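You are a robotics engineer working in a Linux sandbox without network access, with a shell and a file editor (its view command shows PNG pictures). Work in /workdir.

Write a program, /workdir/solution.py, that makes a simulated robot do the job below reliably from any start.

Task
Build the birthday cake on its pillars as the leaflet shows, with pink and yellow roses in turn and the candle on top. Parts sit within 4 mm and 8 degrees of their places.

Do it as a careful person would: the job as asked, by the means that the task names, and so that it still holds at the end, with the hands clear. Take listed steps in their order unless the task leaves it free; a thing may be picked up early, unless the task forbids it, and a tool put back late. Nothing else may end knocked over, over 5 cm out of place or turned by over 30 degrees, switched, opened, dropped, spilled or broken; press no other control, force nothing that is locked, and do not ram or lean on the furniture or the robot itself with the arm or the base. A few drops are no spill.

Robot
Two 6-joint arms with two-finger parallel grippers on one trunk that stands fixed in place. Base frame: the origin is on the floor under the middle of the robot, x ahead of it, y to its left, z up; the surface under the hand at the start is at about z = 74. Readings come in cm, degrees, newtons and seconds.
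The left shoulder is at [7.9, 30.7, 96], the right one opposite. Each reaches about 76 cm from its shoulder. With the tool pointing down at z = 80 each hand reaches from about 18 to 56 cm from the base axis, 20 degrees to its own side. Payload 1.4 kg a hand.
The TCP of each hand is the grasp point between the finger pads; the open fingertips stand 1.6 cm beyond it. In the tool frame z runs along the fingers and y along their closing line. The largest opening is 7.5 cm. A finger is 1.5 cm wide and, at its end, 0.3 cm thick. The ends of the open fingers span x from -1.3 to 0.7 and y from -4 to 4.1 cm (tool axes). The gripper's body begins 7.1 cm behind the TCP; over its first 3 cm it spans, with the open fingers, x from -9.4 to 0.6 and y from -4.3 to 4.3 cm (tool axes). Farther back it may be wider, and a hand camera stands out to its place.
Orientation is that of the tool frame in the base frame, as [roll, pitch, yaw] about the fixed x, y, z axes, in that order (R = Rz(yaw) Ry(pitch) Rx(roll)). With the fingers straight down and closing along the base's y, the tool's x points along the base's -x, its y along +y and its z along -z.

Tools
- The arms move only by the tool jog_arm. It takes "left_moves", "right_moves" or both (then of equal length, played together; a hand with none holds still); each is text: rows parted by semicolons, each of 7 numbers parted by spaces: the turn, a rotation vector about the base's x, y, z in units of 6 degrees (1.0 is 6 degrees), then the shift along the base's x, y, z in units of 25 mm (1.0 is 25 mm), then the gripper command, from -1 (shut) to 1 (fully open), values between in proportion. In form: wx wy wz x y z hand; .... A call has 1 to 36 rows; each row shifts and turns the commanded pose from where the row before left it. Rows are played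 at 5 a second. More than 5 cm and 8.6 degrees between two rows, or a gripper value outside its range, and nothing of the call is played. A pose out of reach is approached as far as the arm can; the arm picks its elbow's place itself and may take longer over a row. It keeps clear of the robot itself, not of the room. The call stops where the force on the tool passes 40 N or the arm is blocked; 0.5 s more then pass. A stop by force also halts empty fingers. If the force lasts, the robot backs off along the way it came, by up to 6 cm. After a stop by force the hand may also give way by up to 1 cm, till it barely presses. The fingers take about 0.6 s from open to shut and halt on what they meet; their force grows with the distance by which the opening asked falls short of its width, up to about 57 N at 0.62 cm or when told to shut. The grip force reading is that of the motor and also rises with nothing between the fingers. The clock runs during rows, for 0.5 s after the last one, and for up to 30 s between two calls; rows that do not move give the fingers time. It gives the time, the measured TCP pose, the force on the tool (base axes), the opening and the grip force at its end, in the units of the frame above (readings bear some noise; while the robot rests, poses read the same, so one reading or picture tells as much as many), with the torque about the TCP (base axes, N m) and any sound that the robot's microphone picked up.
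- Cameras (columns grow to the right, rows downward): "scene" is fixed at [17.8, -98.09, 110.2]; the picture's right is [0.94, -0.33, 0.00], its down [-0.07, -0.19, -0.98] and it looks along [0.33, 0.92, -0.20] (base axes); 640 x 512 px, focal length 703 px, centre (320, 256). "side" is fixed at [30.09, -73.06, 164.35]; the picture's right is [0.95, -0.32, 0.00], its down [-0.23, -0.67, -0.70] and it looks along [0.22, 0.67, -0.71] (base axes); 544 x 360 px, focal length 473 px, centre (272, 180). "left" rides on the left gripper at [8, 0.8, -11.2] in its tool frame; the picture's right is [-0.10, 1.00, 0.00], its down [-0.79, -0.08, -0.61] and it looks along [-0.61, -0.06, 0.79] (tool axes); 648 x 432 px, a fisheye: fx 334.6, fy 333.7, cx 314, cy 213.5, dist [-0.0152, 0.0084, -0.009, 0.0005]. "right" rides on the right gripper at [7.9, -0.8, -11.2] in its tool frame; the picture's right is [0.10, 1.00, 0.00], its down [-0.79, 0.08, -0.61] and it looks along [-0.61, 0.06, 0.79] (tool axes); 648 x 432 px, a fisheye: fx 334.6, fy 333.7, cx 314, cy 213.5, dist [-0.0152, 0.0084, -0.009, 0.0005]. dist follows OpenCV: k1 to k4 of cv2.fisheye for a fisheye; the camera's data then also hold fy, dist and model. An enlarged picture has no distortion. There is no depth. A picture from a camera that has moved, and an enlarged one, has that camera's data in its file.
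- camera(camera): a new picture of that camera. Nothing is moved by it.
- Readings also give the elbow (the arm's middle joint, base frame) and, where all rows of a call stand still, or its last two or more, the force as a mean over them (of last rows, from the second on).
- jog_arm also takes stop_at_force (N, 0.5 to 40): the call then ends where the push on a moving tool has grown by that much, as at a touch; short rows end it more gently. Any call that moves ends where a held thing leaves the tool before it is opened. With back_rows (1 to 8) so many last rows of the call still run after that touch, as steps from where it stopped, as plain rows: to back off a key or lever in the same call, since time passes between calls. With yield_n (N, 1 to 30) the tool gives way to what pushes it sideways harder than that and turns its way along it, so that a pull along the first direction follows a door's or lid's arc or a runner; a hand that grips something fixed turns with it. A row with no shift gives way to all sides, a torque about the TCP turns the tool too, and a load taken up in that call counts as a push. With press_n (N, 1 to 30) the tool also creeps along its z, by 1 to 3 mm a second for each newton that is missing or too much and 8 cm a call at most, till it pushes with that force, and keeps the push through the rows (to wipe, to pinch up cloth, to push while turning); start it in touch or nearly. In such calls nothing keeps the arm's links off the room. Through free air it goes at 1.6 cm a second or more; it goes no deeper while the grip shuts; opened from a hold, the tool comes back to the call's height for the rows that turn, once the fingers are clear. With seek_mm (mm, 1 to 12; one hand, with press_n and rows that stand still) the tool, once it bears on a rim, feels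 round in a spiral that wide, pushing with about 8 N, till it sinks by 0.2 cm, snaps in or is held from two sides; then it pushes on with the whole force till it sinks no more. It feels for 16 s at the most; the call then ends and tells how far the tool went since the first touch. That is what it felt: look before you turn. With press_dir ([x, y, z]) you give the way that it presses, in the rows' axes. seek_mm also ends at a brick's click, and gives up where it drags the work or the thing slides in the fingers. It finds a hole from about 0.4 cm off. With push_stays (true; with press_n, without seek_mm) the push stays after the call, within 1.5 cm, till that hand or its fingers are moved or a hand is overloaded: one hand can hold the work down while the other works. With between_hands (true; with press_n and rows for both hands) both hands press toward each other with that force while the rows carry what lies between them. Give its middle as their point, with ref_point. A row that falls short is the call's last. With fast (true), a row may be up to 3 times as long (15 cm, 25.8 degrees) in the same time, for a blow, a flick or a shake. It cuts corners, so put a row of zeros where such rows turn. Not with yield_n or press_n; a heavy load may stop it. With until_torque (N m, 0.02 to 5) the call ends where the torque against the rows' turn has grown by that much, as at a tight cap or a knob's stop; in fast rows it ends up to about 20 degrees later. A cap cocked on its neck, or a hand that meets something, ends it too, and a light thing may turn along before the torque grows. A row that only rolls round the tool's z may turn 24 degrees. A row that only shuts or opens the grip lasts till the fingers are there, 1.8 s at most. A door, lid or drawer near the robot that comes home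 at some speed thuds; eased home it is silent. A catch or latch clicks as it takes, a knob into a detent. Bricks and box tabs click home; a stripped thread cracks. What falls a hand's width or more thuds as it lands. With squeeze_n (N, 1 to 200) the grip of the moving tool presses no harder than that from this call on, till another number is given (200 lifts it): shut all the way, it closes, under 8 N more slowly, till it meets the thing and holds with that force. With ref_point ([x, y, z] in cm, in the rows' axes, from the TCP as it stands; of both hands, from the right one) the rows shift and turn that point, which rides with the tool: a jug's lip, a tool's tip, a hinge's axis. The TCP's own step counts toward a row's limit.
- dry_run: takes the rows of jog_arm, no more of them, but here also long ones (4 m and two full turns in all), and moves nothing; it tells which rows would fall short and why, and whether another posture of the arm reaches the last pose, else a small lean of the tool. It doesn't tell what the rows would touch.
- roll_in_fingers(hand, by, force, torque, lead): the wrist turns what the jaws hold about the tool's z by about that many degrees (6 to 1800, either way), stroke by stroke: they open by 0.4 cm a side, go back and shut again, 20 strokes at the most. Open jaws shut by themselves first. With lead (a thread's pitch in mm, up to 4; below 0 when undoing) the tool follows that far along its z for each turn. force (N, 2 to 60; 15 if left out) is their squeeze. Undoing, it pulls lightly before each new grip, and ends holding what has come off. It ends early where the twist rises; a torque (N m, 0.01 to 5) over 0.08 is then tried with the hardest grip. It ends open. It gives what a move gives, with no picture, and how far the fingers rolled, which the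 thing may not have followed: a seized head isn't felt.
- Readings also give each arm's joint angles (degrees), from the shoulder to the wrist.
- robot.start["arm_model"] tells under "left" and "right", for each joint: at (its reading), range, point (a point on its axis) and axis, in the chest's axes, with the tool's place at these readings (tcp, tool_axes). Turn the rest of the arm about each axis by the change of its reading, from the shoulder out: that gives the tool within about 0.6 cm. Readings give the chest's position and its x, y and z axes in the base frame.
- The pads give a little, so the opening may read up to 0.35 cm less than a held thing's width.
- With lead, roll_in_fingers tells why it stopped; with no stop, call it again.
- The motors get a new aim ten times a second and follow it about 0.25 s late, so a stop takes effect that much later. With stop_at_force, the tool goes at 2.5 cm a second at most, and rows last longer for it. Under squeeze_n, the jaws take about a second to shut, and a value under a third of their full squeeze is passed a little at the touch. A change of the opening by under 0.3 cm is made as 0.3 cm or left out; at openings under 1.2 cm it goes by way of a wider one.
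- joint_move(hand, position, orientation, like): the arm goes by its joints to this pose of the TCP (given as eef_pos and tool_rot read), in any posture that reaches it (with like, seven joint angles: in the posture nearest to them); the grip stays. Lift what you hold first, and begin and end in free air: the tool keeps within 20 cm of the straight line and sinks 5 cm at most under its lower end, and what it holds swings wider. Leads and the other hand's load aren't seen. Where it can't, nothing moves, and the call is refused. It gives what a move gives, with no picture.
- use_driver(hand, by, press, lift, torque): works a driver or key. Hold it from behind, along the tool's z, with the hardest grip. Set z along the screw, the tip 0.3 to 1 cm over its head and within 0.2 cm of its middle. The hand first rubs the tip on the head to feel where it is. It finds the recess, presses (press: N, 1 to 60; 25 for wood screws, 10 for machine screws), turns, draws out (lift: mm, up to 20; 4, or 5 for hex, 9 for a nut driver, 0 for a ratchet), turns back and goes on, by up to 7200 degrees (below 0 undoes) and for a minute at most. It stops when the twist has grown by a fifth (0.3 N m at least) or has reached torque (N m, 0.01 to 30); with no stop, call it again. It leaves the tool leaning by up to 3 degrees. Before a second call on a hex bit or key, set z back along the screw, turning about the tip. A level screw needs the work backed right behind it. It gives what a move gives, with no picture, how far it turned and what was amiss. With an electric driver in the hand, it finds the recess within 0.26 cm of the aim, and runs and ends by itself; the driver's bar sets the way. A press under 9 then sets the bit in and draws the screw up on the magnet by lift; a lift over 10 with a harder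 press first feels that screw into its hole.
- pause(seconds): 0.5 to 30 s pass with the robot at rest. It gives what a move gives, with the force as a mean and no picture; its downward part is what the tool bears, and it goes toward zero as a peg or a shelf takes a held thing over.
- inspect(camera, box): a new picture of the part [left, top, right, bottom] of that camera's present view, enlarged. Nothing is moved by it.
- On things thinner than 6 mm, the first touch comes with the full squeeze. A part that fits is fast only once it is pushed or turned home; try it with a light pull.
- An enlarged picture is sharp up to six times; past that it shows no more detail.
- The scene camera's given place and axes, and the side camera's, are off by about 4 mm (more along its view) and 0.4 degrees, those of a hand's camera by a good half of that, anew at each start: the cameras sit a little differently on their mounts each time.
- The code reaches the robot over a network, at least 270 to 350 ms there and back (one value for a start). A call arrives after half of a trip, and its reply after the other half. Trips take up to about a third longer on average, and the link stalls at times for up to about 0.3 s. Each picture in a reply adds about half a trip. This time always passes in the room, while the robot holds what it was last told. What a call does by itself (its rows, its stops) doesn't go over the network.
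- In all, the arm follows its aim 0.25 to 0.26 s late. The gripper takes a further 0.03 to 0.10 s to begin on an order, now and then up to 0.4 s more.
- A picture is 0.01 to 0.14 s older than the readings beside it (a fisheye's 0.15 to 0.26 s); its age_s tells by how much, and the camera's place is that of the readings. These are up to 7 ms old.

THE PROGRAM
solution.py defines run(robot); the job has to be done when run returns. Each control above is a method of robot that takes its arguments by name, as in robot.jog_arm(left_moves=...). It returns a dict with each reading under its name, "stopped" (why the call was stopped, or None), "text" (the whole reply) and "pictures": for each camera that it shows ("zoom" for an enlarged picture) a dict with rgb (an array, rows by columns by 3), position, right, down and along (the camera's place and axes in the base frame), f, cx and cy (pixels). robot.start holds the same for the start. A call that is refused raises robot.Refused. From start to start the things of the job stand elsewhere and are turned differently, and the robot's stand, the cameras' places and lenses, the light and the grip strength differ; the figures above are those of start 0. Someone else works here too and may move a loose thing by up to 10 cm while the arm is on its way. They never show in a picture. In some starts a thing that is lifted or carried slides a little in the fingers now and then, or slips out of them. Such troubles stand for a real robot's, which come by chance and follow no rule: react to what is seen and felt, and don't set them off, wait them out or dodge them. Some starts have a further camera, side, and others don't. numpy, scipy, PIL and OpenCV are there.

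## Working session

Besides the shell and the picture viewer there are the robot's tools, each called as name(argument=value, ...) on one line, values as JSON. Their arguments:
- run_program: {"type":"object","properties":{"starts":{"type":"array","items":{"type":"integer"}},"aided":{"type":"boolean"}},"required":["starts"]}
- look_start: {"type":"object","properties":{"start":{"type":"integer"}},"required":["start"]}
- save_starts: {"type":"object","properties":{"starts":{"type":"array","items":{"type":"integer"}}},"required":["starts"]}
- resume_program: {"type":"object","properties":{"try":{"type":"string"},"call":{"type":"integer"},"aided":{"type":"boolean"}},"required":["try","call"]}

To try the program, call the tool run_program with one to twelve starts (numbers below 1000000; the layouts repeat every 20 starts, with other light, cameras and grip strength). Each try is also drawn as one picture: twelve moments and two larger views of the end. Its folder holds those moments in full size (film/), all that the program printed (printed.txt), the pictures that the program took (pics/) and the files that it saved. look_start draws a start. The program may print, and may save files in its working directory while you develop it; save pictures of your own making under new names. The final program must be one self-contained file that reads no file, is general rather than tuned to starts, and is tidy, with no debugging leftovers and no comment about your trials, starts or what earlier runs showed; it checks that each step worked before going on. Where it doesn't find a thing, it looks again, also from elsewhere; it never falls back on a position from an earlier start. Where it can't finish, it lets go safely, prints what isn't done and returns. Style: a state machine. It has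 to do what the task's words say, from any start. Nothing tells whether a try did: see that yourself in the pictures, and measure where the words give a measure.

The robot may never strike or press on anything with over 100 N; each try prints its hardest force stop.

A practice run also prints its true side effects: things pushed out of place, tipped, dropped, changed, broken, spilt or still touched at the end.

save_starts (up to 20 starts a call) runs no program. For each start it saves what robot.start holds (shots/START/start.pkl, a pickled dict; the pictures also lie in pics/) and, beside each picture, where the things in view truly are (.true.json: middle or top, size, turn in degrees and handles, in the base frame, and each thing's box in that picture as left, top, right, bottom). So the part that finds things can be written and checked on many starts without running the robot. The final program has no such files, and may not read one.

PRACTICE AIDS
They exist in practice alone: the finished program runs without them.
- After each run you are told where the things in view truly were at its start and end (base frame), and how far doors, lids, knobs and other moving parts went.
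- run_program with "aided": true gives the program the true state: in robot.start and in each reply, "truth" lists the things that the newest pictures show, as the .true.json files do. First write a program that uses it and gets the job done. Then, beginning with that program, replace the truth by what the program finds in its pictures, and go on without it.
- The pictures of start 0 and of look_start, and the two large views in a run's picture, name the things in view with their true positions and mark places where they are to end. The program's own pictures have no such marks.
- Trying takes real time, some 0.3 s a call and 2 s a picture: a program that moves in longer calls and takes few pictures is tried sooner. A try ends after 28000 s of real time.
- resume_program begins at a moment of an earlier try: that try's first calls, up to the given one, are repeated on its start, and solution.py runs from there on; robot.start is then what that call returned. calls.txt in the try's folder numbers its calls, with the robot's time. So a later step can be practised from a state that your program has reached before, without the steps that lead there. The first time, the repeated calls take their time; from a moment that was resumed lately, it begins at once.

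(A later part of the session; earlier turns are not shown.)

```bash
cd /workdir/runs && for s in 17 18; do echo "=== $s"; n=$(grep -n "TROUBLE" 010_start$s/log.txt | head -1 | cut -d: -f1); sed -n "$((n-24)),$((n+75))p" 010_start$s/log.txt | cut -c1-200; done
```

```text
=== 17
      jog#396 l hand [53.77 -0.12 88.84] miss [-0.01  0.02 -0.04] F [ 0.8  0.3 -0.1] w 1.95
      jog#397 l hand [53.78 -0.14 92.43] miss [ 0.01 -0.02 -0.21] F [-1.2  1.2  0. ] w 1.95
CHECK t=651.1 call=397 cpu=110 plate [0.  0.  4.5] left bearing -24 tilt 35
    hand l err [ 0.68  0.99 -1.58] [-1.38  4.22  1.9 ] sup 0.93 416
    hand r err [ 0.09 -0.32  0.58] [ 1.46 -2.26  0.59] sup 0.88 940
    follow plate [53.8  -0.14 86.4 ] lean 0.1 share 0.96  est-true [ 0.4  -0.05 -0.15] tilt 0 yaw -90.0 o097
CHOOSE t=651.1 call=399 cpu=111 plate [0.  0.  4.5] left bearing -24 tilt 35
    plan top tier [ 55.76 -19.13  74.68] right cost 0.42 bearing 12 tilt 35
APPROACH t=651.1 call=399 cpu=112 top tier [0.  0.  0.4] right bearing 71 tilt 45
      jog#400 l hand [47.41 14.99 99.54] miss [-0.02 -0.01  0.03] F [0.5 0.4 0.1] w 1.95
      jog#401 l hand [47.5  14.99 99.69] miss [0.09 0.   0.15] F [-1.5 -0.1  0. ] w 7.49
      jog#402 r hand [ 55.41 -19.2   82.4 ] miss [-0.31 -0.07  0.01] F [-1.3 -0.9  0.1] w 7.49
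    hand r err [ 0.26 -0.1   0.59] [-1.05 -2.85  2.25] sup 0.91 436
    follow top tier [ 55.79 -19.12  74.68] lean 0.0 share 0.98  est-true [ 0.49 -0.12 -0.07] tilt 0 yaw -90.0 o098
      jog#404 r hand [ 55.84 -19.07  78.84] miss [0.1  0.05 0.05] F [-1.6 -1.1  0.6] w 7.49
    hand r err [ 0.29 -0.06  0.58] [-1.02 -2.7   2.37] sup 0.92 402
    follow top tier [ 55.79 -19.11  74.69] lean 0.0 share 0.99  est-true [ 0.49 -0.11 -0.06] tilt 0 yaw -90.0 o099
      jog#406 r hand [ 55.74 -19.09  78.19] miss [-0.01  0.03  0.08] F [-0.8  0.1  0.2] w 7.49
GRIP t=667.2 call=406 cpu=113 top tier [0.  0.  0.4] right bearing 12 tilt 35
      jog#407 r hand [ 55.75 -19.1   78.09] miss [ 0.01 -0.01 -0.1 ] F [-0.9  0.1  0.8] w 5.23
      jog#408 r hand [ 55.57 -19.09  79.42] miss [-0.18  0.01 -0.27] F [-1.  -0.6 -0.7] w 5.23
    follow top tier [ 56.04 -18.95  75.81] lean 1.0 share 0.80 MOVED est-true [ 0.9   0.03 -0.35] tilt 0 yaw -91.0 o100
CARRY t=671.8 call=409 cpu=113 top tier [0.  0.  0.4] right bearing 12 tilt 35
      !! text ['stopped in row 5 (right hand): the held thing left the tool; the commanded pose is now the measured one']
!! TROUBLE the right arm stopped: stopped in row 5 (right hand): the held thing left the tool; the commanded pose is now the measured one
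      jog#410 r hand [ 55.85 -19.13  89.74] miss [ 0.28 -0.04 -4.99] F [-0.4  0.2  1. ] w 3.86
RECOVER t=674.8 call=410 cpu=113 top tier [0.  0.  0.4] right bearing 12 tilt 35
      jog#411 r hand [ 55.84 -19.06  89.73] miss [-0.01  0.07 -0.01] F [ 0.3 -0.6  0.8] w 1.48
SURVEY t=676.5 call=411 cpu=113 top tier [0.  0.  0.4] right bearing 12 tilt 35
      jog#412 r hand [ 41.99 -38.1   97.96] miss [-0.01 -0.1  -0.04] F [-1.2  0.9 -1.4] w 0.0
      jog#413 l hand [42.   37.91 97.99] miss [-0.   -0.09 -0.01] F [ 0.   0.2 -0.4] w 7.49
    hand l err [ 0.31 -0.53 -0.28] [ 2.8   0.81 -1.47] sup 0.90 371
    hand r err [ 0.32 -0.55  0.73] [ 1.95 -2.04  1.12] sup 0.87 342
    follow cake [53.72 -0.07 81.88] lean 0.0 share 0.85  est-true [ 0.42 -0.07 -0.12] tilt 0 yaw -90.0 o101
    stock 15 o102
    follow top tier [ 42.24 -38.58  94.48] lean 5.2 share 0.10 MOVED est-true [-13.03 -19.47  19.72] tilt 0 yaw -91.0 o103
!! TROUBLE the top tier is not seen in the fingers
RECOVER t=682.7 call=418 cpu=116 top tier [0.  0.  0.4] right bearing 49 tilt 29
      jog#419 r hand [ 42.03 -38.58  98.13] miss [0.01 0.01 0.02] F [-1.1  1.2 -0.9] w 0.0
      jog#420 r hand [ 41.97 -38.55  98.14] miss [-0.06  0.03  0.01] F [0.9 0.3 0.2] w 6.55
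SURVEY t=691.0 call=420 cpu=116 top tier [0.  0.  0.4] right bearing 49 tilt 30
      jog#421 r hand [ 34.18 -15.99 101.03] miss [0.18 0.01 0.03] F [-0.7 -0.9 -1.2] w 6.55
      jog#422 l hand [ 33.96  16.15 101.07] miss [-0.04  0.15  0.07] F [-1.8  0.5 -0.9] w 7.49
    hand l err [ 0.18  0.51 -0.67] [-2.51  2.87  2.31] sup 0.91 539
    hand r err [-0.07  0.47  0.44] [-2.32 -1.9   2.67] sup 0.93 576
    follow cake [53.68 -0.11 81.88] lean 0.0 share 0.92  est-true [ 0.38 -0.11 -0.12] tilt 0 yaw -90.0 o104
    best top tier [ 55.83 -19.    74.67] yaw 0.0 lean 0.0 share 0.92 est-true [ 0.53 -0.1  -0.08] tilt 0 yaw -91.0
    stock 15 o105
CHOOSE t=697.7 call=426 cpu=117 top tier [0.  0.  0.4] right bearing -4 tilt 25
    plan top tier [ 55.83 -19.    74.67] right cost 0.38 bearing 12 tilt 35
APPROACH t=697.7 call=426 cpu=118 top tier [0.  0.  0.4] right bearing -4 tilt 25
      jog#427 l hand [47.41 14.96 99.57] miss [ 0.06 -0.06  0.06] F [-1.3 -0.2 -0.3] w 7.49
      jog#428 r hand [ 55.66 -19.09  82.35] miss [-0.13 -0.08 -0.03] F [-1.2 -0.7 -0.7] w 7.45
    hand r err [0.19 0.13 0.56] [-1.14 -2.91  2.18] sup 0.90 444
    follow top tier [ 55.84 -18.99  74.68] lean 0.0 share 1.00  est-true [ 0.54 -0.09 -0.07] tilt 0 yaw -91.0 o106
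      jog#430 r hand [ 55.82 -18.94  78.92] miss [0.03 0.06 0.14] F [ 0.7  0.3 -0.1] w 7.45
    hand r err [ 0.26 -0.04  0.51] [-1.08 -2.7   2.24] sup 0.91 405
    follow top tier [ 55.84 -18.98  74.69] lean 0.0 share 1.00  est-true [ 0.54 -0.08 -0.06] tilt 0 yaw -91.0 o107
      jog#432 r hand [ 55.76 -19.03  78.01] miss [-0.04 -0.05 -0.09] F [-0.5  0.  -0.2] w 7.45
GRIP t=715.1 call=432 cpu=119 top tier [0.  0.  0.4] right bearing 13 tilt 35
      jog#433 r hand [ 55.78 -18.98  77.99] miss [ 0.02  0.05 -0.02] F [ 0.4  0.2 -0.1] w 5.23
      jog#434 r hand [ 55.68 -18.97  79.29] miss [-0.1   0.01 -0.3 ] F [ 0.7 -0.9 -1.4] w 5.23
    follow top tier [ 56.15 -18.82  75.65] lean 1.1 share 0.81 MOVED est-true [ 0.91  0.06 -0.4 ] tilt 0 yaw -91.0 o108
CARRY t=719.4 call=435 cpu=120 top tier [0.  0.  0.4] right bearing 13 tilt 35
      jog#436 r hand [ 55.74 -19.04  94.75] miss [ 0.06 -0.07 -0.01] F [ 0.3  0.9 -1.9] w 5.23
      jog#437 r hand [53.27 -0.4  95.04] miss [-0.12 -0.    0.28] F [-0.9 -1.7 -0.4] w 5.23
ALIGN t=725.6 call=437 cpu=120 top tier [0.  0.  0.4] right bearing 35 tilt 34
    hand r err [-0.33  0.31  0.5 ] [-0.6  -2.6   1.98] sup 0.86 900
    hand l err [ 0.28  0.01 -0.88] [ 1.74  2.15 -1.49] sup 0.89 746
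    follow top tier [52.87  0.06 91.68] lean 0.9 share 0.89  est-true [ 0.5  -0.03 -0.07] tilt 1 yaw -69.0 o109
    measure off [-1.    0.18  4.84] lean 1.0 yaw 22.1 local [1.82 0.09 2.84] cake [53.82 -0.06 81.88] 0.3 ['0.80/56', '0.81/97', '0.99/88'] est-true [ 0.51 -0.04 -0.08] tilt 1 yaw -69.0 o110
      jog#441 r hand [53.79 -0.23 93.35] miss [-0.01 -0.01  0.05] F [-0.1  0.5  0.1] w 5.23
    hand r err [-0.11  0.34  0.54] [-0.89 -2.4   1.94] sup 0.87 977
    hand l err [ 0.48  0.18 -0.78] [ 2.    2.24 -1.52] sup 0.92 832
    follow top tier [53.9  -0.08 90.  ] lean 0.2 share 0.88  est-true [ 0.51  0.02 -0.05] tilt 1 yaw -70.0 o111
    measure off [-0.    0.02  3.18] lean 0.5 yaw 21.9 local [1.81 0.1  2.83] cake [53.82 -0.06 81.89] 0.3 ['0.79/56', '0.74/93', '0.99/85'] est-true [ 0.49  0.01 -0.05] tilt 1 yaw -70.0 o112
INSERT t=731.5 call=444 cpu=125 top tier [0.  0.  0.4] right bearing 34 tilt 34
      jog#445 r hand [53.87 -0.2  93.04] miss [0.04 0.   0.03] F [-0.3 -0.4  0.5] w 5.23
      jog#446 r hand [53.9  -0.19 92.7 ] miss [0.05 0.02 0.01] F [ 0.  -0.2 -0.9] w 5.23
      jog#447 r hand [53.79 -0.24 92.06] miss [-0.08 -0.04 -0.29] F [ 1.2  0.1 -0.6] w 5.23
      jog#448 r hand [53.86 -0.24 91.29] miss [0.07 0.   0.23] F [ 0.4 -0.6  0.6] w 5.23
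      jog#449 r hand [53.8  -0.28 90.32] miss [-0.06 -0.04  0.03] F [ 0.4  0.  -0.5] w 5.23
      jog#450 r hand [53.9  -0.16 90.22] miss [0.1  0.12 0.09] F [1.  0.9 0.8] w 5.23
RELEASE t=745.1 call=450 cpu=125 top tier [0.  0.  0.4] right bearing 34 tilt 35
      jog#451 r hand [53.98 -0.12 90.15] miss [ 0.08  0.04 -0.07] F [ 0.3 -0.2 -0.1] w 6.32
      jog#452 r hand [53.94 -0.17 94.38] miss [-0.04 -0.05 -0.07] F [3.2 2.2 1.5] w 6.32
CHECK t=748.8 call=452 cpu=125 top tier [0.  0.  0.4] right bearing 35 tilt 35
    hand r err [-0.07  0.35  0.4 ] [-0.86 -2.39  1.98] sup 0.91 375
    hand l err [ 0.49  0.11 -0.84] [ 2.01  2.2  -1.47] sup 0.93 964
    follow top tier [53.88 -0.11 86.82] lean 0.1 share 0.99  est-true [ 0.48 -0.01 -0.03] tilt 0 yaw -70.0 o113
CHOOSE t=748.8 call=454 cpu=126 top tier [0.  0.  0.4] right bearing 35 tilt 35
    plan candle [ 55.81 -29.1   75.28] right cost 0.43 bearing 1 tilt 40
APPROACH t=748.8 call=454 cpu=127 candle [0.  0.  3.1] right bearing 35 tilt 35
      jog#455 l hand [ 47.37  14.96 100.72] miss [-0.13 -0.06 -0.05] F [0.2 0.2 0. ] w 7.49
      jog#456 r hand [ 55.66 -29.14  94.26] miss [-0.06 -0.03  0.  ] F [1.7 0.4 0.3] w 3.51
      jog#457 r hand [ 55.73 -29.15  84.9 ] miss [ 0.01 -0.04  0.24] F [-0.7 -0.4  0.7] w 3.51
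    hand r err [ 0.21 -0.16  0.73] [-0.99 -2.79  2.38] sup 0.94 267
    follow candle [ 55.83 -29.09  75.28] lean 0.0 share 1.00  est-true [ 0.53 -0.09 -0.12] tilt 0 yaw -90.0 o114
      jog#459 r hand [ 55.68 -29.04  80.26] miss [-0.06  0.05 -0.2 ] F [-0.2  0.6  0. ] w 3.51
    hand r err [ 0.29 -0.19  0.71] [-1.02 -2.63  2.46] sup 0.97 288
=== 18
      jog#368 l hand [53.57  0.07 89.04] miss [ 0.04 -0.04 -0.04] F [-0.6  1.2 -0.6] w 1.96
      jog#369 l hand [53.61  0.02 92.8 ] miss [ 0.04 -0.05 -0.04] F [-0.1  0.3  1.1] w 1.96
CHECK t=601.1 call=369 cpu=102 plate [0.  0.  4.5] left bearing -29 tilt 35
    hand l err [ 0.21  0.55 -0.65] [0.35 0.74 2.14] sup 0.93 423
    hand r err [ 0.02 -0.    0.15] [ 1.36 -1.36 -0.58] sup 0.89 934
    follow plate [53.59  0.11 86.27] lean 0.2 share 0.96  est-true [ 0.18  0.12 -0.18] tilt 0 yaw -91.0 o089
CHOOSE t=601.1 call=371 cpu=103 plate [0.  0.  4.5] left bearing -29 tilt 35
    plan top tier [ 55.56 -18.89  74.56] right cost 0.37 bearing 13 tilt 35
APPROACH t=601.1 call=371 cpu=104 top tier [0.  0.  0.4] right bearing 70 tilt 45
      jog#372 l hand [47.46 15.13 99.42] miss [ 0.01  0.2  -0.04] F [ 1.1  0.1 -0.1] w 1.96
      jog#373 l hand [47.48 15.13 99.48] miss [0.02 0.   0.06] F [-0.5  0.6 -0.7] w 7.45
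      jog#374 r hand [ 55.48 -18.88  82.49] miss [-0.04  0.02  0.22] F [-0.9 -0.8  0. ] w 7.5
    hand r err [0.06 0.02 0.33] [-0.26 -2.1   0.79] sup 0.91 450
    follow top tier [ 55.56 -18.89  74.57] lean 0.0 share 1.00  est-true [ 0.26  0.11 -0.18] tilt 0 yaw -90.0 o090
      jog#376 r hand [ 55.49 -18.89  78.63] miss [-0.02  0.01 -0.05] F [0.  0.6 0.5] w 7.5
    hand r err [0.1  0.09 0.32] [-0.28 -1.98  0.88] sup 0.91 410
    follow top tier [ 55.56 -18.89  74.58] lean 0.0 share 1.00  est-true [ 0.26  0.11 -0.17] tilt 0 yaw -90.0 o091
      jog#378 r hand [ 55.56 -18.83  77.99] miss [0.04 0.07 0.  ] F [ 0.   0.  -0.9] w 7.5
GRIP t=616.9 call=378 cpu=105 top tier [0.  0.  0.4] right bearing 12 tilt 35
      jog#379 r hand [ 55.57 -18.88  77.87] miss [ 0.01 -0.05 -0.12] F [-0.8 -0.4  0.1] w 5.24
      jog#380 r hand [ 55.44 -18.92  79.27] miss [-0.13 -0.04 -0.2 ] F [0.4 0.4 0. ] w 5.24
    follow top tier [ 55.89 -18.79  75.7 ] lean 0.9 share 0.81 MOVED est-true [ 0.75  0.3  -0.45] tilt 0 yaw -90.0 o092
CARRY t=621.3 call=381 cpu=105 top tier [0.  0.  0.4] right bearing 12 tilt 34
      !! text ['stopped in row 5 (right hand): the held thing left the tool; the commanded pose is now the measured one']
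!! TROUBLE the right arm stopped: stopped in row 5 (right hand): the held thing left the tool; the commanded pose is now the measured one
      jog#382 r hand [ 55.68 -18.94  89.38] miss [ 0.24 -0.02 -5.17] F [-0.6 -1.4 -0.5] w 4.0
RECOVER t=624.2 call=382 cpu=105 top tier [0.  0.  0.4] right bearing 12 tilt 35
      jog#383 r hand [ 55.64 -18.93  89.34] miss [-0.04  0.01 -0.04] F [ 1.9  0.1 -0.5] w 1.6
SURVEY t=625.9 call=383 cpu=105 top tier [0.  0.  0.4] right bearing 12 tilt 35
      jog#384 r hand [ 42.14 -38.01  97.97] miss [ 0.14 -0.01 -0.03] F [-0.7  0.5  0. ] w 0.0
      jog#385 l hand [42.02 37.9  98.09] miss [ 0.02 -0.1   0.09] F [-0.1  0.8  0.3] w 7.45
    hand l err [0.23 0.24 0.12] [ 0.58 -1.89  1.13] sup 0.89 377
    hand r err [ 0.1  -0.24  0.32] [ 1.58 -1.26  0.  ] sup 0.85 340
    follow cake [53.55  0.12 81.76] lean 0.0 share 0.82  est-true [ 0.25  0.12 -0.24] tilt 0 yaw -90.0 o093
    stock 15 o094
    follow top tier [ 42.29 -38.28  94.37] lean 4.6 share 0.10 MOVED est-true [-13.35 -19.21  19.62] tilt 0 yaw -92.0 o095
!! TROUBLE the top tier is not seen in the fingers
RECOVER t=632.0 call=390 cpu=107 top tier [0.  0.  0.4] right bearing 50 tilt 29
      jog#391 r hand [ 42.15 -38.34  97.97] miss [0.01 0.   0.  ] F [-0.5 -0.7  0.5] w 0.0
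      jog#392 r hand [ 42.15 -38.34  98.04] miss [0.   0.   0.07] F [-0.4 -0.3  0.2] w 6.58
SURVEY t=639.5 call=392 cpu=107 top tier [0.  0.  0.4] right bearing 50 tilt 29
      jog#393 r hand [ 33.95 -15.99 101.08] miss [-0.05  0.01  0.08] F [0.6 0.2 1.1] w 6.58
      jog#394 l hand [ 33.96  16.18 100.76] miss [-0.04  0.18 -0.24] F [-1.7  0.8 -0.1] w 7.45
    hand l err [-0.2   0.12 -0.32] [0.38 0.68 1.95] sup 0.90 540
    hand r err [-0.16  0.56  0.16] [-1.27 -1.61  1.1 ] sup 0.92 553
    follow cake [53.51  0.1  81.76] lean 0.0 share 0.92  est-true [ 0.21  0.1  -0.24] tilt 0 yaw -90.0 o096
    best top tier [ 55.97 -18.79  74.56] yaw 0.0 lean 0.0 share 0.91 est-true [ 0.27  0.11 -0.19] tilt 0 yaw -92.0
    stock 15 o097
CHOOSE t=646.0 call=398 cpu=109 top tier [0.  0.  0.4] right bearing -4 tilt 26
    plan top tier [ 55.97 -18.79  74.56] right cost 0.38 bearing 13 tilt 35
APPROACH t=646.0 call=398 cpu=109 top tier [0.  0.  0.4] right bearing -4 tilt 26
      jog#399 l hand [47.48 14.9  99.61] miss [ 0.09 -0.01  0.15] F [-1.5  0.1 -0.8] w 7.45
      jog#400 r hand [ 55.84 -18.85  82.24] miss [-0.08 -0.05 -0.03] F [-0.4 -0.3  0.3] w 7.48
    hand r err [0.04 0.27 0.34] [-0.65 -2.24  0.52] sup 0.90 439
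    follow top tier [ 55.97 -18.78  74.57] lean 0.0 share 0.98  est-true [ 0.27  0.12 -0.18] tilt 0 yaw -92.0 o098
      jog#402 r hand [ 55.99 -18.87  78.85] miss [ 0.07 -0.08  0.17] F [1.2 0.5 0.4] w 7.48
    hand r err [0.05 0.23 0.27] [-0.42 -1.89  0.64] sup 0.91 406
    follow top tier [ 55.97 -18.77  74.58] lean 0.0 share 1.00  est-true [ 0.27  0.13 -0.17] tilt 0 yaw -92.0 o099
      jog#404 r hand [ 55.91 -18.71  77.97] miss [-0.01  0.06 -0.02] F [-0.2 -0.6  0.2] w 7.48
GRIP t=662.4 call=404 cpu=110 top tier [0.  0.  0.4] right bearing 13 tilt 35
      jog#405 r hand [ 55.88 -18.72  77.88] miss [-0.03 -0.01 -0.09] F [-0.7  0.  -0.5] w 5.2
      jog#406 r hand [ 55.78 -18.72  79.27] miss [-0.1   0.   -0.21] F [ 0.8 -0.2 -1.6] w 5.2
    follow top tier [ 56.3  -18.57  75.7 ] lean 0.9 share 0.80 MOVED est-true [ 0.66  0.32 -0.45] tilt 0 yaw -92.0 o100
CARRY t=666.9 call=407 cpu=111 top tier [0.  0.  0.4] right bearing 13 tilt 34
      jog#408 r hand [ 55.79 -18.8   94.55] miss [ 0.01 -0.08  0.01] F [-0.1 -1.1 -1.5] w 5.2
      jog#409 r hand [53.18  0.02 94.76] miss [0.04 0.21 0.22] F [-1.7 -0.2 -1.2] w 5.2
ALIGN t=672.8 call=409 cpu=111 top tier [0.  0.  0.4] right bearing 32 tilt 34
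    hand r err [-0.31  0.33  0.06] [ 0.03 -1.89  0.8 ] sup 0.77 923
    hand l err [ 0.03  0.11 -0.13] [ 0.4  -0.79  1.61] sup 0.90 667
    follow top tier [53.14  0.41 91.32] lean 1.2 share 0.83  est-true [ 0.38  0.33 -0.13] tilt 1 yaw -73.0 o101
    measure off [-0.6   0.18  4.57] lean 1.2 yaw 19.5 local [1.74 0.11 2.8 ] cake [53.69  0.23 81.78] -0.0 ['0.75/55', '0.73/94', '1.00/85'] est-true [ 0.37  0.33 -0.14] tilt 1 yaw -73.0 o102
      jog#413 r hand [53.5   0.03 92.89] miss [-0.12 -0.09 -0.25] F [2.9 1.6 0.5] w 5.2
      jog#414 r hand [53.57  0.12 93.12] miss [-0.    0.04  0.08] F [-0.2 -0.5 -1.2] w 5.2
    hand r err [-0.06  0.59  0.21] [-0.23 -1.37  0.51] sup 0.86 995
    hand l err [0.37 0.32 0.01] [ 0.86 -0.64  1.58] sup 0.91 857
    follow top tier [53.59  0.26 89.9 ] lean 0.3 share 0.86  est-true [ 0.3   0.25 -0.15] tilt 1 yaw -72.0 o103
    measure off [-0.09  0.1   3.18] lean 0.5 yaw 20.0 local [1.73 0.12 2.81] cake [53.63  0.19 81.79] 0.1 ['0.79/56', '0.72/90', '0.98/86'] est-true [ 0.28  0.27 -0.14] tilt 1 yaw -72.0 o104
      jog#418 r hand [53.5  -0.03 92.99] miss [-0.04 -0.09 -0.13] F [ 1.5  1.6 -1.2] w 5.2
      jog#419 r hand [53.59  0.02 93.17] miss [ 0.06 -0.    0.1 ] F [-0.4  0.4 -0.9] w 5.2
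INSERT t=684.9 call=419 cpu=115 top tier [0.  0.  0.4] right bearing 32 tilt 35
      jog#420 r hand [53.56  0.07 92.84] miss [-0.    0.03  0.02] F [ 0.6 -0.5 -0.9] w 5.2
      jog#421 r hand [53.58  0.08 92.61] miss [0.03 0.02 0.12] F [-0.1  0.4 -0.2] w 5.2
      jog#422 r hand [53.51  0.03 92.04] miss [-0.05 -0.04 -0.22] F [ 1.2  1.3 -0.7] w 5.2
      jog#423 r hand [53.54 -0.03 91.15] miss [ 0.03 -0.06  0.11] F [ 1.2  0.3 -0.1] w 5.2
      jog#424 r hand [53.51  0.   90.2 ] miss [-0.03  0.03  0.05] F [ 0.  -0.5 -0.8] w 5.2
      jog#425 r hand [53.56  0.06 90.06] miss [0.05 0.06 0.09] F [ 0.4 -0.1  0.8] w 5.2
RELEASE t=694.0 call=425 cpu=115 top tier [0.  0.  0.4] right bearing 32 tilt 35
      jog#426 r hand [53.66  0.09 90.12] miss [0.1  0.03 0.06] F [-1.4 -1.6 -0.2] w 6.31
      jog#427 r hand [53.71  0.11 94.36] miss [ 0.05  0.02 -0.06] F [1.9 2.1 0.9] w 6.31
CHECK t=697.8 call=427 cpu=115 top tier [0.  0.  0.4] right bearing 32 tilt 35
    hand r err [-0.1   0.6   0.09] [-0.05 -1.56  0.49] sup 0.90 371
    hand l err [ 0.21  0.21 -0.08] [ 0.63 -0.75  1.67] sup 0.92 982
    follow top tier [53.67  0.17 86.73] lean 0.1 share 0.99  est-true [ 0.27  0.27 -0.12] tilt 0 yaw -72.0 o105
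CHOOSE t=697.8 call=429 cpu=117 top tier [0.  0.  0.4] right bearing 32 tilt 35
    plan candle [ 55.59 -28.89  75.17] right cost 0.40 bearing 1 tilt 40
APPROACH t=697.8 call=429 cpu=117 candle [0.  0.  3.1] right bearing 32 tilt 35
      jog#430 r hand [ 55.41 -28.9   94.15] miss [-0.1  -0.01 -0.1 ] F [-0.3 -0.2 -0.1] w 3.6
      jog#431 r hand [ 55.58 -28.88  84.85] miss [0.07 0.01 0.3 ] F [-0.6 -0.5  1.1] w 3.6
    hand r err [0.   0.15 0.43] [-0.53 -1.93  0.81] sup 0.93 277
    follow candle [ 55.59 -28.88  75.17] lean 0.0 share 1.00  est-true [ 0.29  0.12 -0.23] tilt 0 yaw -90.0 o106
```

```bash
cd /workdir/runs && for s in 0 19; do echo "=== $s"; n=$(grep -n "TROUBLE" 010_start$s/log.txt | head -1 | cut -d: -f1); sed -n "$((n>22?n-22:1)),$((n+42))p" 010_start$s/log.txt | cut -c1-180; done
```

```text
=== 0
      jog#108 l hand [51.5   2.41 84.42] miss [ 0.   -0.03 -0.01] F [-0.7  0.   0.6] w 1.52
RELEASE t=187.9 call=108 cpu=33 pillar [-2.4  2.4 -6. ] left bearing -21 tilt 40
      jog#109 l hand [51.53  2.38 84.37] miss [ 0.03 -0.03 -0.05] F [-0.3 -0.1  0.2] w 2.32
      jog#110 l hand [51.57  2.35 89.81] miss [ 0.04 -0.03 -0.26] F [ 1.3 -0.5 -0.1] w 2.32
CHECK t=192.0 call=110 cpu=33 pillar [-2.4  2.4 -6. ] left bearing -21 tilt 40
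    hand l err [ 0.12  0.31 -0.37] [ 0.62 -0.28 -0.16] sup 0.93 509
    hand r err [0.24 0.37 0.08] [ 2.92 -0.63 -2.27] sup 0.89 957
    follow pillar [51.28  2.56 75.62] lean 0.2 share 0.82  est-true [ 0.37  0.15 -0.33] tilt 0 yaw -110.0 o025
CHOOSE t=192.0 call=112 cpu=34 pillar [-2.4  2.4 -6. ] left bearing -21 tilt 40
    plan pillar [ 65.69 -28.95  74.38] right cost 0.43 bearing -4 tilt 40
APPROACH t=192.0 call=112 cpu=34 pillar [-2.4 -2.4 -6. ] right bearing 70 tilt 38
      jog#113 l hand [45.88 15.08 94.26] miss [-0.03  0.11  0.04] F [ 0.5  1.  -1.1] w 2.32
      jog#114 l hand [45.88 15.01 94.38] miss [ 0.   -0.07  0.12] F [-0.4  0.6 -0.5] w 7.48
      jog#115 r hand [ 65.79 -28.99  89.07] miss [ 0.09 -0.04  0.21] F [ 1.3  0.9 -0.5] w 3.92
    hand r err [0.84 0.97 1.25] [ 5.71  1.68 -0.48] sup 0.65 94
    follow pillar [ 65.71 -28.96  74.39] lean 0.0 share 0.65  est-true [ 0.41  0.04 -0.36] tilt 0 yaw -90.0 o026
      jog#117 r hand [ 65.71 -29.02  83.81] miss [-0.   -0.06 -0.05] F [ 0.9 -0.3 -0.4] w 3.92
    hand r err [0.13 0.27 0.55] [ 1.04 -0.79  0.08] sup 0.78 197
    follow pillar [ 69.13 -30.27  74.39] lean 0.0 share 0.63 MOVED est-true [ 3.83 -1.27 -0.36] tilt 0 yaw -90.0 o027
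      jog#119 r hand [ 69.06 -30.22  83.11] miss [-0.08  0.05 -0.05] F [-2.2 -0.9  0.3] w 3.92
GRIP t=211.1 call=119 cpu=35 pillar [-2.4 -2.4 -6. ] right bearing -4 tilt 40
      jog#120 r hand [ 69.07 -30.2   82.97] miss [ 0.01  0.02 -0.14] F [-0.6 -0.2 -0.4] w 0.0
!! TROUBLE the fingers missed the pillar
RECOVER t=215.0 call=120 cpu=36 pillar [-2.4 -2.4 -6. ] right bearing -4 tilt 40
      jog#121 r hand [ 69.07 -30.2   82.97] miss [0. 0. 0.] F [ 0.  -0.3  0.3] w 0.0
      jog#122 r hand [ 69.06 -30.2   82.96] miss [-0.01  0.   -0.01] F [ 0.2 -0.2  0.1] w 2.6
SURVEY t=218.1 call=122 cpu=36 pillar [-2.4 -2.4 -6. ] right bearing -4 tilt 40
      jog#123 r hand [ 69.03 -30.24  91.59] miss [-0.03 -0.04 -6.41] F [-0.3 -0.2  0.4] w 2.6
      jog#124 r hand [ 68.87 -30.22  91.65] miss [-0.19 -0.02 -6.35] F [-0.3  0.8  0.1] w 2.6
!! TROUBLE the right hand did not get to its place
RECOVER t=221.2 call=124 cpu=36 pillar [-2.4 -2.4 -6. ] right bearing -4 tilt 40
      jog#125 r hand [ 68.92 -30.22  91.63] miss [ 0.05  0.   -0.02] F [ 0.3  0.  -0.1] w 2.6
SURVEY t=222.8 call=125 cpu=36 pillar [-2.4 -2.4 -6. ] right bearing -4 tilt 40
      jog#126 r hand [ 34.04 -15.94 101.34] miss [0.04 0.06 0.34] F [ 0.5 -0.2  0.2] w 2.6
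      jog#127 l hand [ 34.06  16.13 101.08] miss [0.06 0.13 0.08] F [-0.9  0.8 -1. ] w 7.48
    hand l err [-0.1   0.14 -0.29] [ 0.97 -0.38 -0.36] sup 0.89 655
    hand r err [-0.05  0.85  0.34] [-0.34 -3.52  0.05] sup 0.93 647
    follow cake [53.59  0.18 81.6 ] lean 0.0 share 0.89  est-true [ 0.29  0.18 -0.4 ] tilt 0 yaw -90.0 o028
    best pillar [65.7  23.17 74.38] yaw -0.0 lean 0.0 share 0.08 est-true [10.   20.77 -1.57] tilt 0 yaw -117.0
    best pillar [65.69 29.19 74.39] yaw -0.0 lean 0.0 share 0.05 est-true [ 9.99 26.79 -1.56] tilt 0 yaw -117.0
    best pillar [ 65.68 -22.81  74.39] yaw -0.0 lean 0.0 share 0.11 est-true [ 0.68  6.49 -0.46] tilt 5 yaw -103.0
    best pillar [ 65.56 -29.03  74.38] yaw -0.0 lean 0.0 share 0.71 est-true [ 0.56  0.27 -0.47] tilt 5 yaw -103.0
    stock 15 o029
CHOOSE t=231.2 call=131 cpu=38 pillar [-2.4 -2.4 -6. ] right bearing -4 tilt 28
    plan pillar [ 65.56 -29.03  74.38] right cost 0.48 bearing 1 tilt 40
APPROACH t=231.2 call=131 cpu=39 pillar [-2.4 -2.4 -6. ] right bearing -4 tilt 28
      jog#132 l hand [45.77 15.04 94.16] miss [-0.06  0.02 -0.07] F [-1.4  0.7  0. ] w 7.48
      jog#133 r hand [ 65.35 -29.09  89.  ] miss [-0.22 -0.07  0.14] F [1.5 0.  0.7] w 4.0
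    hand r err [-0.14  0.28  0.44] [ 0.75 -3.53 -0.49] sup 0.76 123
    follow pillar [ 65.58 -29.03  74.38] lean 0.0 share 1.00  est-true [ 0.58  0.27 -0.47] tilt 5 yaw -103.0 o030
      jog#135 r hand [ 65.6  -29.01  83.89] miss [0.01 0.02 0.03] F [-0.3  0.7  0.1] w 4.0
    hand r err [-0.05 -0.03  0.37] [ 0.45 -3.46 -0.49] sup 0.79 190
    follow pillar [ 65.58 -29.01  74.39] lean 0.0 share 1.00  est-true [ 0.58  0.29 -0.46] tilt 5 yaw -103.0 o031
      jog#137 r hand [ 65.69 -29.1   83.21] miss [ 0.1  -0.09  0.05] F [-0.1 -0.6  0.5] w 4.0
      jog#138 r hand [ 65.56 -29.09  82.99] miss [-0.07 -0.04 -0.19] F [-0.4 -0.1  0.4] w 4.0
      jog#139 r hand [ 65.58 -28.97  83.04] miss [ 0.01  0.09 -0.02] F [-0.7 -0.1  0.4] w 4.0
GRIP t=251.6 call=139 cpu=39 pillar [-2.4 -2.4 -6. ] right bearing 1 tilt 40
      jog#140 r hand [ 65.61 -28.92  83.06] miss [0.03 0.05 0.02] F [ 0.2 -0.6 -0.1] w 1.48
      jog#141 r hand [ 65.55 -28.92  87.45] miss [-0.06  0.   -0.21] F [ 1.2  0.8 -0.6] w 1.48
    follow pillar [ 65.61 -28.83  78.93] lean 0.4 share 1.00  est-true [ 0.58  0.14 -0.22] tilt 4 yaw -105.0 o032
CARRY t=257.4 call=142 cpu=39 pillar [-2.4 -2.4 -6. ] right bearing 1 tilt 40
      jog#143 r hand [ 65.6  -28.91  92.  ] miss [0.05 0.01 0.28] F [-1.7  0.2  0.1] w 1.48
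      jog#144 r hand [51.16 -2.21 91.79] miss [-0.03  0.05  0.07] F [-1.9 -1.5 -0.4] w 1.48
ALIGN t=263.3 call=144 cpu=40 pillar [-2.4 -2.4 -6. ] right bearing 20 tilt 39
    hand r err [-0.16  0.78  0.37] [ 0.94 -3.22 -0.42] sup 0.87 1192
=== 19
    best pink rose [0. 0. 0.] yaw 0.0 lean 0.0 share 0.00 est-true [-45.3 -16.  -75.2] tilt 0 yaw -90.0
    best pink rose [0. 0. 0.] yaw 0.0 lean 0.0 share 0.00 est-true [-45.3 -16.  -75.2] tilt 0 yaw -90.0
    best pink rose [ 45.5  -22.47  75.19] yaw 0.0 lean 0.0 share 0.92 est-true [ 0.2   0.03 -0.01] tilt 0 yaw -90.0
    best yellow rose [45.53 22.6  75.19] yaw 0.0 lean 0.0 share 0.98 est-true [ 0.23  0.1  -0.01] tilt 0 yaw -90.0
    best yellow rose [ 45.46 -15.9   75.2 ] yaw 0.0 lean 0.0 share 0.95 est-true [0.16 0.1  0.  ] tilt 0 yaw -90.0
    best yellow rose [ 45.52 -28.91  75.19] yaw 0.0 lean 0.0 share 0.92 est-true [ 0.22  0.09 -0.01] tilt 0 yaw -90.0
    best candle [ 55.53 -28.93  75.41] yaw 0.0 lean 0.0 share 0.94 est-true [0.23 0.07 0.01] tilt 0 yaw -90.0
    stock 15 o001
CHOOSE t=5.4 call=6 cpu=10
    plan pillar [65.59 23.14 74.8 ] left cost 0.48 bearing -2 tilt 45
    plan pillar [65.58 29.21 74.8 ] left cost 0.46 bearing -6 tilt 45
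    plan pillar [ 65.58 -22.89  74.8 ] right cost 0.49 bearing 2 tilt 45
    plan pillar [ 65.48 -28.98  74.8 ] right cost 0.47 bearing 6 tilt 45
APPROACH t=5.4 call=6 cpu=13 pillar [ 2.4  2.4 -6. ] left bearing -18 tilt 19
      jog#7 r hand [ 47.4  -15.13  94.8 ] miss [0.05 0.07 0.2 ] F [-0.9  0.2 -0.1] w 7.49
      jog#8 l hand [65.45 23.02 89.53] miss [-0.01 -0.12  0.3 ] F [-1.8  0.9  1. ] w 4.02
    hand l err [ 0.04  0.34 -0.27] [-0.2   0.75 -1.13] sup 0.98 129
    follow pillar [65.24 23.18 74.8 ] lean 0.0 share 0.94 MOVED est-true [-0.06  0.18  0.05] tilt 0 yaw -90.0 o002
      jog#10 l hand [65.14 23.23 84.16] miss [ 0.04  0.05 -0.06] F [0.1 0.6 0. ] w 4.02
    hand l err [-0.03  0.36 -0.22] [ 0.17  0.66 -1.07] sup 0.92 212
    follow pillar [65.47 29.16 74.81] lean 0.0 share 0.90 MOVED est-true [0.17 0.16 0.06] tilt 0 yaw -90.0 o003
      jog#12 l hand [65.18 25.87 83.54] miss [-0.15 -3.3   0.01] F [ -1.3 -11.8  -0.3] w 4.1
!! TROUBLE the left hand met something
RECOVER t=33.9 call=12 cpu=14 pillar [ 2.4  2.4 -6. ] left bearing -6 tilt 46
      jog#13 l hand [65.19 25.87 83.54] miss [0.01 0.   0.  ] F [ -1.8 -10.6   1. ] w 4.1
SURVEY t=35.6 call=13 cpu=14 pillar [ 2.4  2.4 -6. ] left bearing -6 tilt 46
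      jog#14 l hand [65.26 28.92 97.85] miss [ 0.07  3.05 -0.15] F [-1.   0.1 -1.3] w 4.02
      jog#15 l hand [65.13 26.2  98.03] miss [-0.06  0.33  0.03] F [-1.3 -0.2 -1. ] w 4.02
      jog#16 l hand [42.16 37.76 98.01] miss [ 0.16 -0.24  0.01] F [ 1.   0.5 -0.3] w 4.02
      jog#17 r hand [ 41.93 -38.11  97.91] miss [-0.07 -0.11 -0.09] F [-1.5  1.1 -1. ] w 7.49
    hand l err [ 0.21  0.04 -0.01] [ 0.79  0.5  -1.52] sup 0.96 411
    hand r err [0.21 0.1  0.23] [-1.   -1.54 -0.26] sup 0.84 438
    follow cake [53.47  0.18 82.  ] lean 0.0 share 0.81  est-true [ 0.27 -0.02  0.  ] tilt 0 yaw -90.0 o004
    stock 15 o005
CHOOSE t=45.8 call=21 cpu=15 pillar [ 2.4  2.4 -6. ] left bearing -50 tilt 30
    plan pillar [65.47 29.16 74.81] left cost 0.98 bearing -1 tilt 40
    plan pillar [65.58 29.21 74.8 ] left cost 0.99 bearing 9 tilt 45
    plan pillar [ 65.58 -22.89  74.8 ] right cost 0.52 bearing 2 tilt 45
    plan pillar [ 65.48 -28.98  74.8 ] right cost 0.49 bearing 6 tilt 45
APPROACH t=45.8 call=21 cpu=18 pillar [ 2.4  2.4 -6. ] left bearing -50 tilt 30
      jog#22 r hand [ 47.44 -15.24  94.56] miss [ 0.09 -0.13 -0.02] F [-1.8 -0.5  0.2] w 7.49
      jog#23 l hand [65.5  29.14 89.32] miss [ 0.02 -0.02  0.04] F [ 2.3 -0.3 -0.1] w 4.02
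    hand l err [ 0.01  0.03 -0.32] [ 0.36  0.33 -1.05] sup 0.77 133
    follow pillar [65.47 29.16 74.81] lean 0.0 share 1.00  est-true [ 0.37 -0.04  0.06] tilt 0 yaw -90.0 o006
      jog#25 l hand [65.31 29.18 84.34] miss [-0.16  0.02  0.06] F [-0.8  0.4  0.3] w 4.02
    hand l err [ 0.2  -0.07 -0.2 ] [ 0.54  0.69 -1.02] sup 0.87 230
    follow pillar [65.47 29.17 74.81] lean 0.0 share 0.97  est-true [ 0.37 -0.03  0.06] tilt 0 yaw -90.0 o007
      jog#27 l hand [65.48 29.17 83.44] miss [ 0.01  0.01 -0.15] F [ 0.6 -0.4 -0.2] w 4.02
GRIP t=63.7 call=27 cpu=18 pillar [ 2.4  2.4 -6. ] left bearing -1 tilt 40
      jog#28 l hand [65.57 29.18 83.58] miss [0.09 0.01 0.14] F [0.1 0.4 0.2] w 1.52
      jog#29 l hand [65.74 29.25 88.12] miss [ 0.17  0.07 -0.06] F [-1.5  0.6 -1. ] w 1.52
    follow pillar [65.67 29.32 79.43] lean 0.4 share 1.00  est-true [0.36 0.18 0.08] tilt 1 yaw -90.0 o008
CARRY t=69.5 call=30 cpu=18 pillar [ 2.4  2.4 -6. ] left bearing -0 tilt 40
      jog#31 l hand [65.62 29.32 96.61] miss [-0.12  0.07  0.12] F [-2.1 -0.7 -0.2] w 1.52
      jog#32 l hand [55.64  2.42 96.29] miss [-0.29 -0.13 -0.2 ] F [-2.   0.8 -1.5] w 1.52
      jog#33 l hand [56.    2.54 92.52] miss [ 0.07 -0.01  0.23] F [1.1 0.2 0.8] w 1.52
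ALIGN t=77.4 call=33 cpu=19 pillar [ 2.4  2.4 -6. ] left bearing -29 tilt 40
    hand l err [-0.02  0.16 -0.32] [-0.59  1.14 -0.66] sup 0.93 935
    hand r err [ 0.1  -0.17  0.05] [-0.71 -0.54 -0.56] sup 0.92 646
    follow pillar [55.9   2.9  83.72] lean 1.0 share 0.77  est-true [ 0.36  0.01 -0.03] tilt 1 yaw -118.0 o009
    measure off [-0.11  0.38  7.71] lean 1.0 yaw -27.8 local [5.59 0.08 6.65] cake [53.59  0.13 82.02] -0.0 ['0.82/39', '0.85/82', '0.61/44'] est-true [ 0.33  0.03 -0.03] tilt 1 ya
      jog#37 l hand [56.16  2.55 90.99] miss [ 0.04  0.1  -0.12] F [-0.4  0.1  0.3] w 1.52
      jog#38 l hand [56.14  2.51 91.  ] miss [ 0.    0.02 -0.06] F [-0.8  0.7  0.4] w 1.52
      jog#39 l hand [56.17  2.48 91.03] miss [ 0.04 -0.01 -0.01] F [ 0.1  1.2 -0.8] w 1.52
    hand l err [ 0.18  0.18 -0.32] [-0.42  1.36 -0.67] sup 0.91 959
```

```bash
cd /workdir/runs && for s in 6; do echo "=== $s"; n=$(grep -n "TROUBLE" 010_start$s/log.txt | head -1 | cut -d: -f1); sed -n "$((n-62)),$((n+22))p" 010_start$s/log.txt | grep -v "hand r err" | cut -c1-200; done
```

```text
=== 6
    plan pink rose [45.43 28.96 75.34] left cost 2.14 bearing 9 tilt 40
    plan pink rose [ 45.49 -22.55  75.33] right cost 2.13 bearing -14 tilt 45
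APPROACH t=288.4 call=168 cpu=51 pink rose [ 5.5  3.1 -1.6] left bearing -65 tilt 42
      jog#169 r hand [ 42.69 -11.85  94.81] miss [0.08 0.06 0.15] F [-0.1  0.2  0.2] w 2.3
      jog#170 r hand [ 42.67 -11.81  94.88] miss [-0.02  0.04  0.07] F [-0.3  0.1  0. ] w 7.51
      jog#171 l hand [44.61 16.09 81.76] miss [-0.07 -0.07  0.1 ] F [-0.4  0.2  1.2] w 4.67
    hand l err [ 0.27  0.51 -0.44] [0.76 2.06 1.21] sup 0.89 560
    follow pink rose [45.47 16.01 75.34] lean 0.0 share 1.00  est-true [0.17 0.01 0.14] tilt 0 yaw -90.0 o040
      jog#173 l hand [44.65 16.22 79.56] miss [ 0.01  0.07 -0.06] F [0.2 0.9 0.4] w 4.67
    hand l err [ 0.23  0.51 -0.44] [0.61 2.07 1.25] sup 0.92 572
    follow pink rose [45.42 16.02 75.33] lean 0.0 share 0.97  est-true [0.12 0.02 0.13] tilt 0 yaw -90.0 o041
      jog#175 l hand [44.62 16.17 78.99] miss [0.03 0.02 0.08] F [-0.6  1.   0.4] w 4.67
GRIP t=306.6 call=175 cpu=52 pink rose [ 5.5  3.1 -1.6] left bearing -9 tilt 45
      jog#176 l hand [44.63 16.12 78.93] miss [ 0.01 -0.05 -0.06] F [-0.2  0.7 -0.3] w 2.16
      jog#177 l hand [44.58 16.12 81.95] miss [-0.05  0.   -0.18] F [ 0.6 -1.2 -1.2] w 2.16
    follow pink rose [45.4 16.  78.4] lean 0.1 share 0.96  est-true [0.1 0.1 0.2] tilt 1 yaw -86.0 o042
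CARRY t=311.8 call=178 cpu=52 pink rose [ 5.5  3.1 -1.6] left bearing -9 tilt 45
      jog#179 l hand [44.6  16.16 90.07] miss [ 0.02  0.04 -0.02] F [-0.8  0.  -0.3] w 2.16
      jog#180 l hand [58.23  2.98 90.32] miss [ 0.06 -0.11  0.23] F [-1.6  0.7 -0.1] w 2.16
      jog#181 l hand [58.12  3.16 87.34] miss [-0.05  0.07  0.05] F [-0.5 -0.1  0.1] w 2.16
ALIGN t=319.1 call=181 cpu=53 pink rose [ 5.5  3.1 -1.6] left bearing 6 tilt 45
    hand l err [ 0.41  0.8  -0.73] [0.04 2.33 1.84] sup 0.86 820
    follow pink rose [59.12  3.61 83.49] lean 1.2 share 0.86  est-true [0.24 0.08 0.09] tilt 1 yaw -71.0 o043
    measure off [0.15 0.42 2.93] lean 1.0 yaw 15.4 local [1.89 0.   3.15] cake [53.54  0.03 82.15] 0.0 ['0.95/19', '0.97/33', '0.74/19'] est-true [0.26 0.09 0.08] tilt 1 yaw -71.0 o044
      jog#185 l hand [58.04  3.19 85.82] miss [-0.07  0.1  -0.29] F [ 1.1 -0.4  0.1] w 2.16
      jog#186 l hand [58.15  3.11 86.04] miss [ 0.07 -0.02  0.04] F [-0.4  0.4 -1. ] w 2.16
    hand l err [ 0.46  0.84 -0.78] [-0.03  2.42  1.84] sup 0.85 815
    follow pink rose [59.91  3.36 82.49] lean 16.9 share 0.79 MOVED est-true [0.65 0.11 0.12] tilt 0 yaw -71.0 o045
    measure off [0.92 0.18 1.94] lean 16.9 yaw 15.7 local [1.25 0.02 3.7 ] cake [53.56  0.04 82.14] 0.1 ['0.83/12', '0.93/15', '0.83/23'] est-true [0.67 0.12 0.11] tilt 0 yaw -71.0 o046
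      jog#190 l hand [58.37  3.06 86.42] miss [-0.01 -0.04  0.03] F [-1.3 -0.5  0.1] w 2.16
    hand l err [ 0.    1.15 -0.51] [-0.18  2.37  0.94] sup 0.84 1075
    follow pink rose [58.57  3.39 82.87] lean 0.8 share 0.71  est-true [ 0.55  0.1  -0.03] tilt 17 yaw -71.0 o047
    measure off [-0.44  0.21  2.3 ] lean 0.8 yaw 15.7 local [1.27 0.   3.71] cake [53.54  0.02 82.15] 0.0 ['0.97/30', '0.85/46', '0.41/22'] est-true [ 0.53  0.1  -0.04] tilt 17 yaw -71.0 o048
      jog#194 l hand [57.82  3.41 86.45] miss [-0.55  0.31  0.04] F [ 0.2 -0.2 -0.5] w 2.16
      jog#195 l hand [57.82  3.4  86.46] miss [-0.33  0.18  0.03] F [-0.4  0.2  1. ] w 2.16
      jog#196 l hand [57.95  3.3  86.57] miss [-0.09  0.02  0.13] F [-1.   0.7  1.2] w 2.16
      jog#197 l hand [57.95  3.29 86.57] miss [-0.12  0.05  0.05] F [-0.8 -0.5  1.2] w 2.16
      jog#198 l hand [57.58  3.62 85.64] miss [-0.58  0.43 -0.85] F [-0.1 -0.7 -1. ] w 2.16
      jog#199 l hand [57.85  3.44 86.05] miss [ 0.03 -0.02  0.18] F [ 1.1 -0.3  0.9] w 2.16
      jog#200 l hand [57.85  3.44 86.05] miss [-0.26  0.17 -0.18] F [ 0.5 -0.3 -1. ] w 2.16
    hand l err [-0.08  1.13 -0.72] [-0.18  2.52  1.26] sup 0.85 1075
    follow pink rose [58.25  3.53 82.01] lean 4.7 share 0.77 MOVED est-true [0.58 0.04 0.  ] tilt 17 yaw -71.0 o049
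    measure off [-0.73  0.34  1.43] lean 4.8 yaw 15.7 local [1.39 0.01 3.62] cake [53.51  0.01 82.15] 0.1 ['0.96/23', '0.95/37', '0.59/22'] est-true [ 0.56  0.03 -0.02] tilt 17 yaw -71.0 o050
      jog#204 l hand [58.36  2.88 86.84] miss [ 0.2  -0.2   0.49] F [-2.3  1.4 -0.4] w 2.16
      jog#205 l hand [58.09  3.08 86.2 ] miss [-0.15  0.08 -0.35] F [-2.2  1.3 -0.3] w 2.16
      jog#206 l hand [58.26  3.03 86.57] miss [ 0.14 -0.05  0.31] F [-1.2  0.8 -0.7] w 2.16
      jog#207 l hand [58.15  3.08 86.21] miss [-0.08  0.04 -0.29] F [ 2.6 -1.2 -0.4] w 2.16
      jog#208 l hand [58.19  3.08 86.33] miss [0.04 0.   0.05] F [0.2 0.5 0. ] w 2.16
    hand l err [ 0.23  0.79 -0.64] [-0.13  2.51  1.45] sup 0.84 1025
    follow pink rose [59.29  2.85 82.62] lean 0.4 share 0.72  est-true [0.49 0.06 0.02] tilt 12 yaw -72.0 o051
    measure off [ 0.28 -0.33  2.05] lean 0.4 yaw 14.5 local [1.48 0.05 3.57] cake [53.53  0.02 82.16] 0.1 ['0.93/15', '0.94/18', '0.50/20'] est-true [0.46 0.06 0.01] tilt 12 yaw -72.0 o052
      jog#212 l hand [58.23  3.02 86.38] miss [-0.06 -0.04  0.02] F [-0.1 -0.4 -0.3] w 2.16
    hand l err [ 0.29  0.83 -0.64] [-0.08  2.53  1.48] sup 0.86 1028
    follow pink rose [58.5   3.08 82.74] lean 7.2 share 0.69 MOVED est-true [ 0.2  -0.01  0.23] tilt 12 yaw -71.0 o053
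    measure off [-0.53 -0.07  2.17] lean 7.4 yaw 15.0 local [1.82 0.02 3.17] cake [53.54 -0.   82.16] 0.1 ['1.00/16', '0.96/27', '0.52/23'] est-true [ 0.17 -0.    0.22] tilt 12 yaw -71.0 o054
      jog#216 l hand [58.35  3.12 86.12] miss [ 0.02  0.05 -0.03] F [ 1.  -0.7 -0.3] w 2.16
!! TROUBLE the pink rose does not settle over its place
RECOVER t=364.3 call=216 cpu=66 pink rose [ 5.5  3.1 -1.6] left bearing 6 tilt 40
      jog#217 l hand [58.35  3.12 86.12] miss [0. 0. 0.] F [ 1.8 -0.8 -0.1] w 2.16
SURVEY t=366.0 call=217 cpu=66 pink rose [ 5.5  3.1 -1.6] left bearing 6 tilt 40
      jog#218 l hand [58.32  3.2  97.99] miss [-0.03  0.08 -0.01] F [-0.7 -0.4 -0.3] w 2.16
      jog#219 l hand [42.1  37.99 98.18] miss [ 0.1  -0.01  0.18] F [-1.4  0.   0. ] w 2.16
      jog#220 r hand [ 41.92 -38.1   97.98] miss [-0.08 -0.1  -0.02] F [ 0.1 -0.2 -0.5] w 7.51
    hand l err [ 0.19 -0.    0.26] [ 1.64 -1.03 -0.48] sup 0.88 440
    follow cake [53.5  -0.02 82.15] lean 0.0 share 0.70  est-true [ 0.2  -0.02  0.15] tilt 0 yaw -90.0 o055
    stock 15 o056
    follow pink rose [42.03 36.92 95.44] lean 7.2 share 0.99  est-true [0.11 0.32 0.23] tilt 12 yaw -126.0 o057
CARRY t=375.8 call=225 cpu=68 pink rose [ 5.5  3.1 -1.6] left bearing -49 tilt 34
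      jog#226 r hand [ 51.45 -16.19  94.6 ] miss [ 0.04 -0.13 -0.07] F [1.8 0.  0.5] w 7.51
      jog#227 l hand [57.63  4.66 99.14] miss [-0.68  1.6   0.06] F [0.2 0.6 0.2] w 2.16
      jog#228 l hand [57.51  4.61 99.11] miss [-0.8   1.55  0.03] F [-0.2 -0.7 -0.5] w 2.16
!! TROUBLE the left hand did not get to its place
RECOVER t=389.0 call=228 cpu=69 pink rose [ 5.5  3.1 -1.6] left bearing 3 tilt 40
      jog#229 l hand [57.51  4.61 99.11] miss [0. 0. 0.] F [ 0.1  0.7 -0.1] w 2.16
SURVEY t=390.7 call=229 cpu=69 pink rose [ 5.5  3.1 -1.6] left bearing 3 tilt 40
      jog#230 l hand [ 34.01  16.15 100.82] miss [ 0.01  0.15 -0.18] F [ 0.   0.2 -0.1] w 2.16
      jog#231 r hand [ 34.03 -15.88 101.11] miss [0.03 0.12 0.11] F [-0.8 -0.1 -0.7] w 7.51
    hand l err [-0.15  0.27 -0.13] [-0.    2.12  1.15] sup 0.92 598
```

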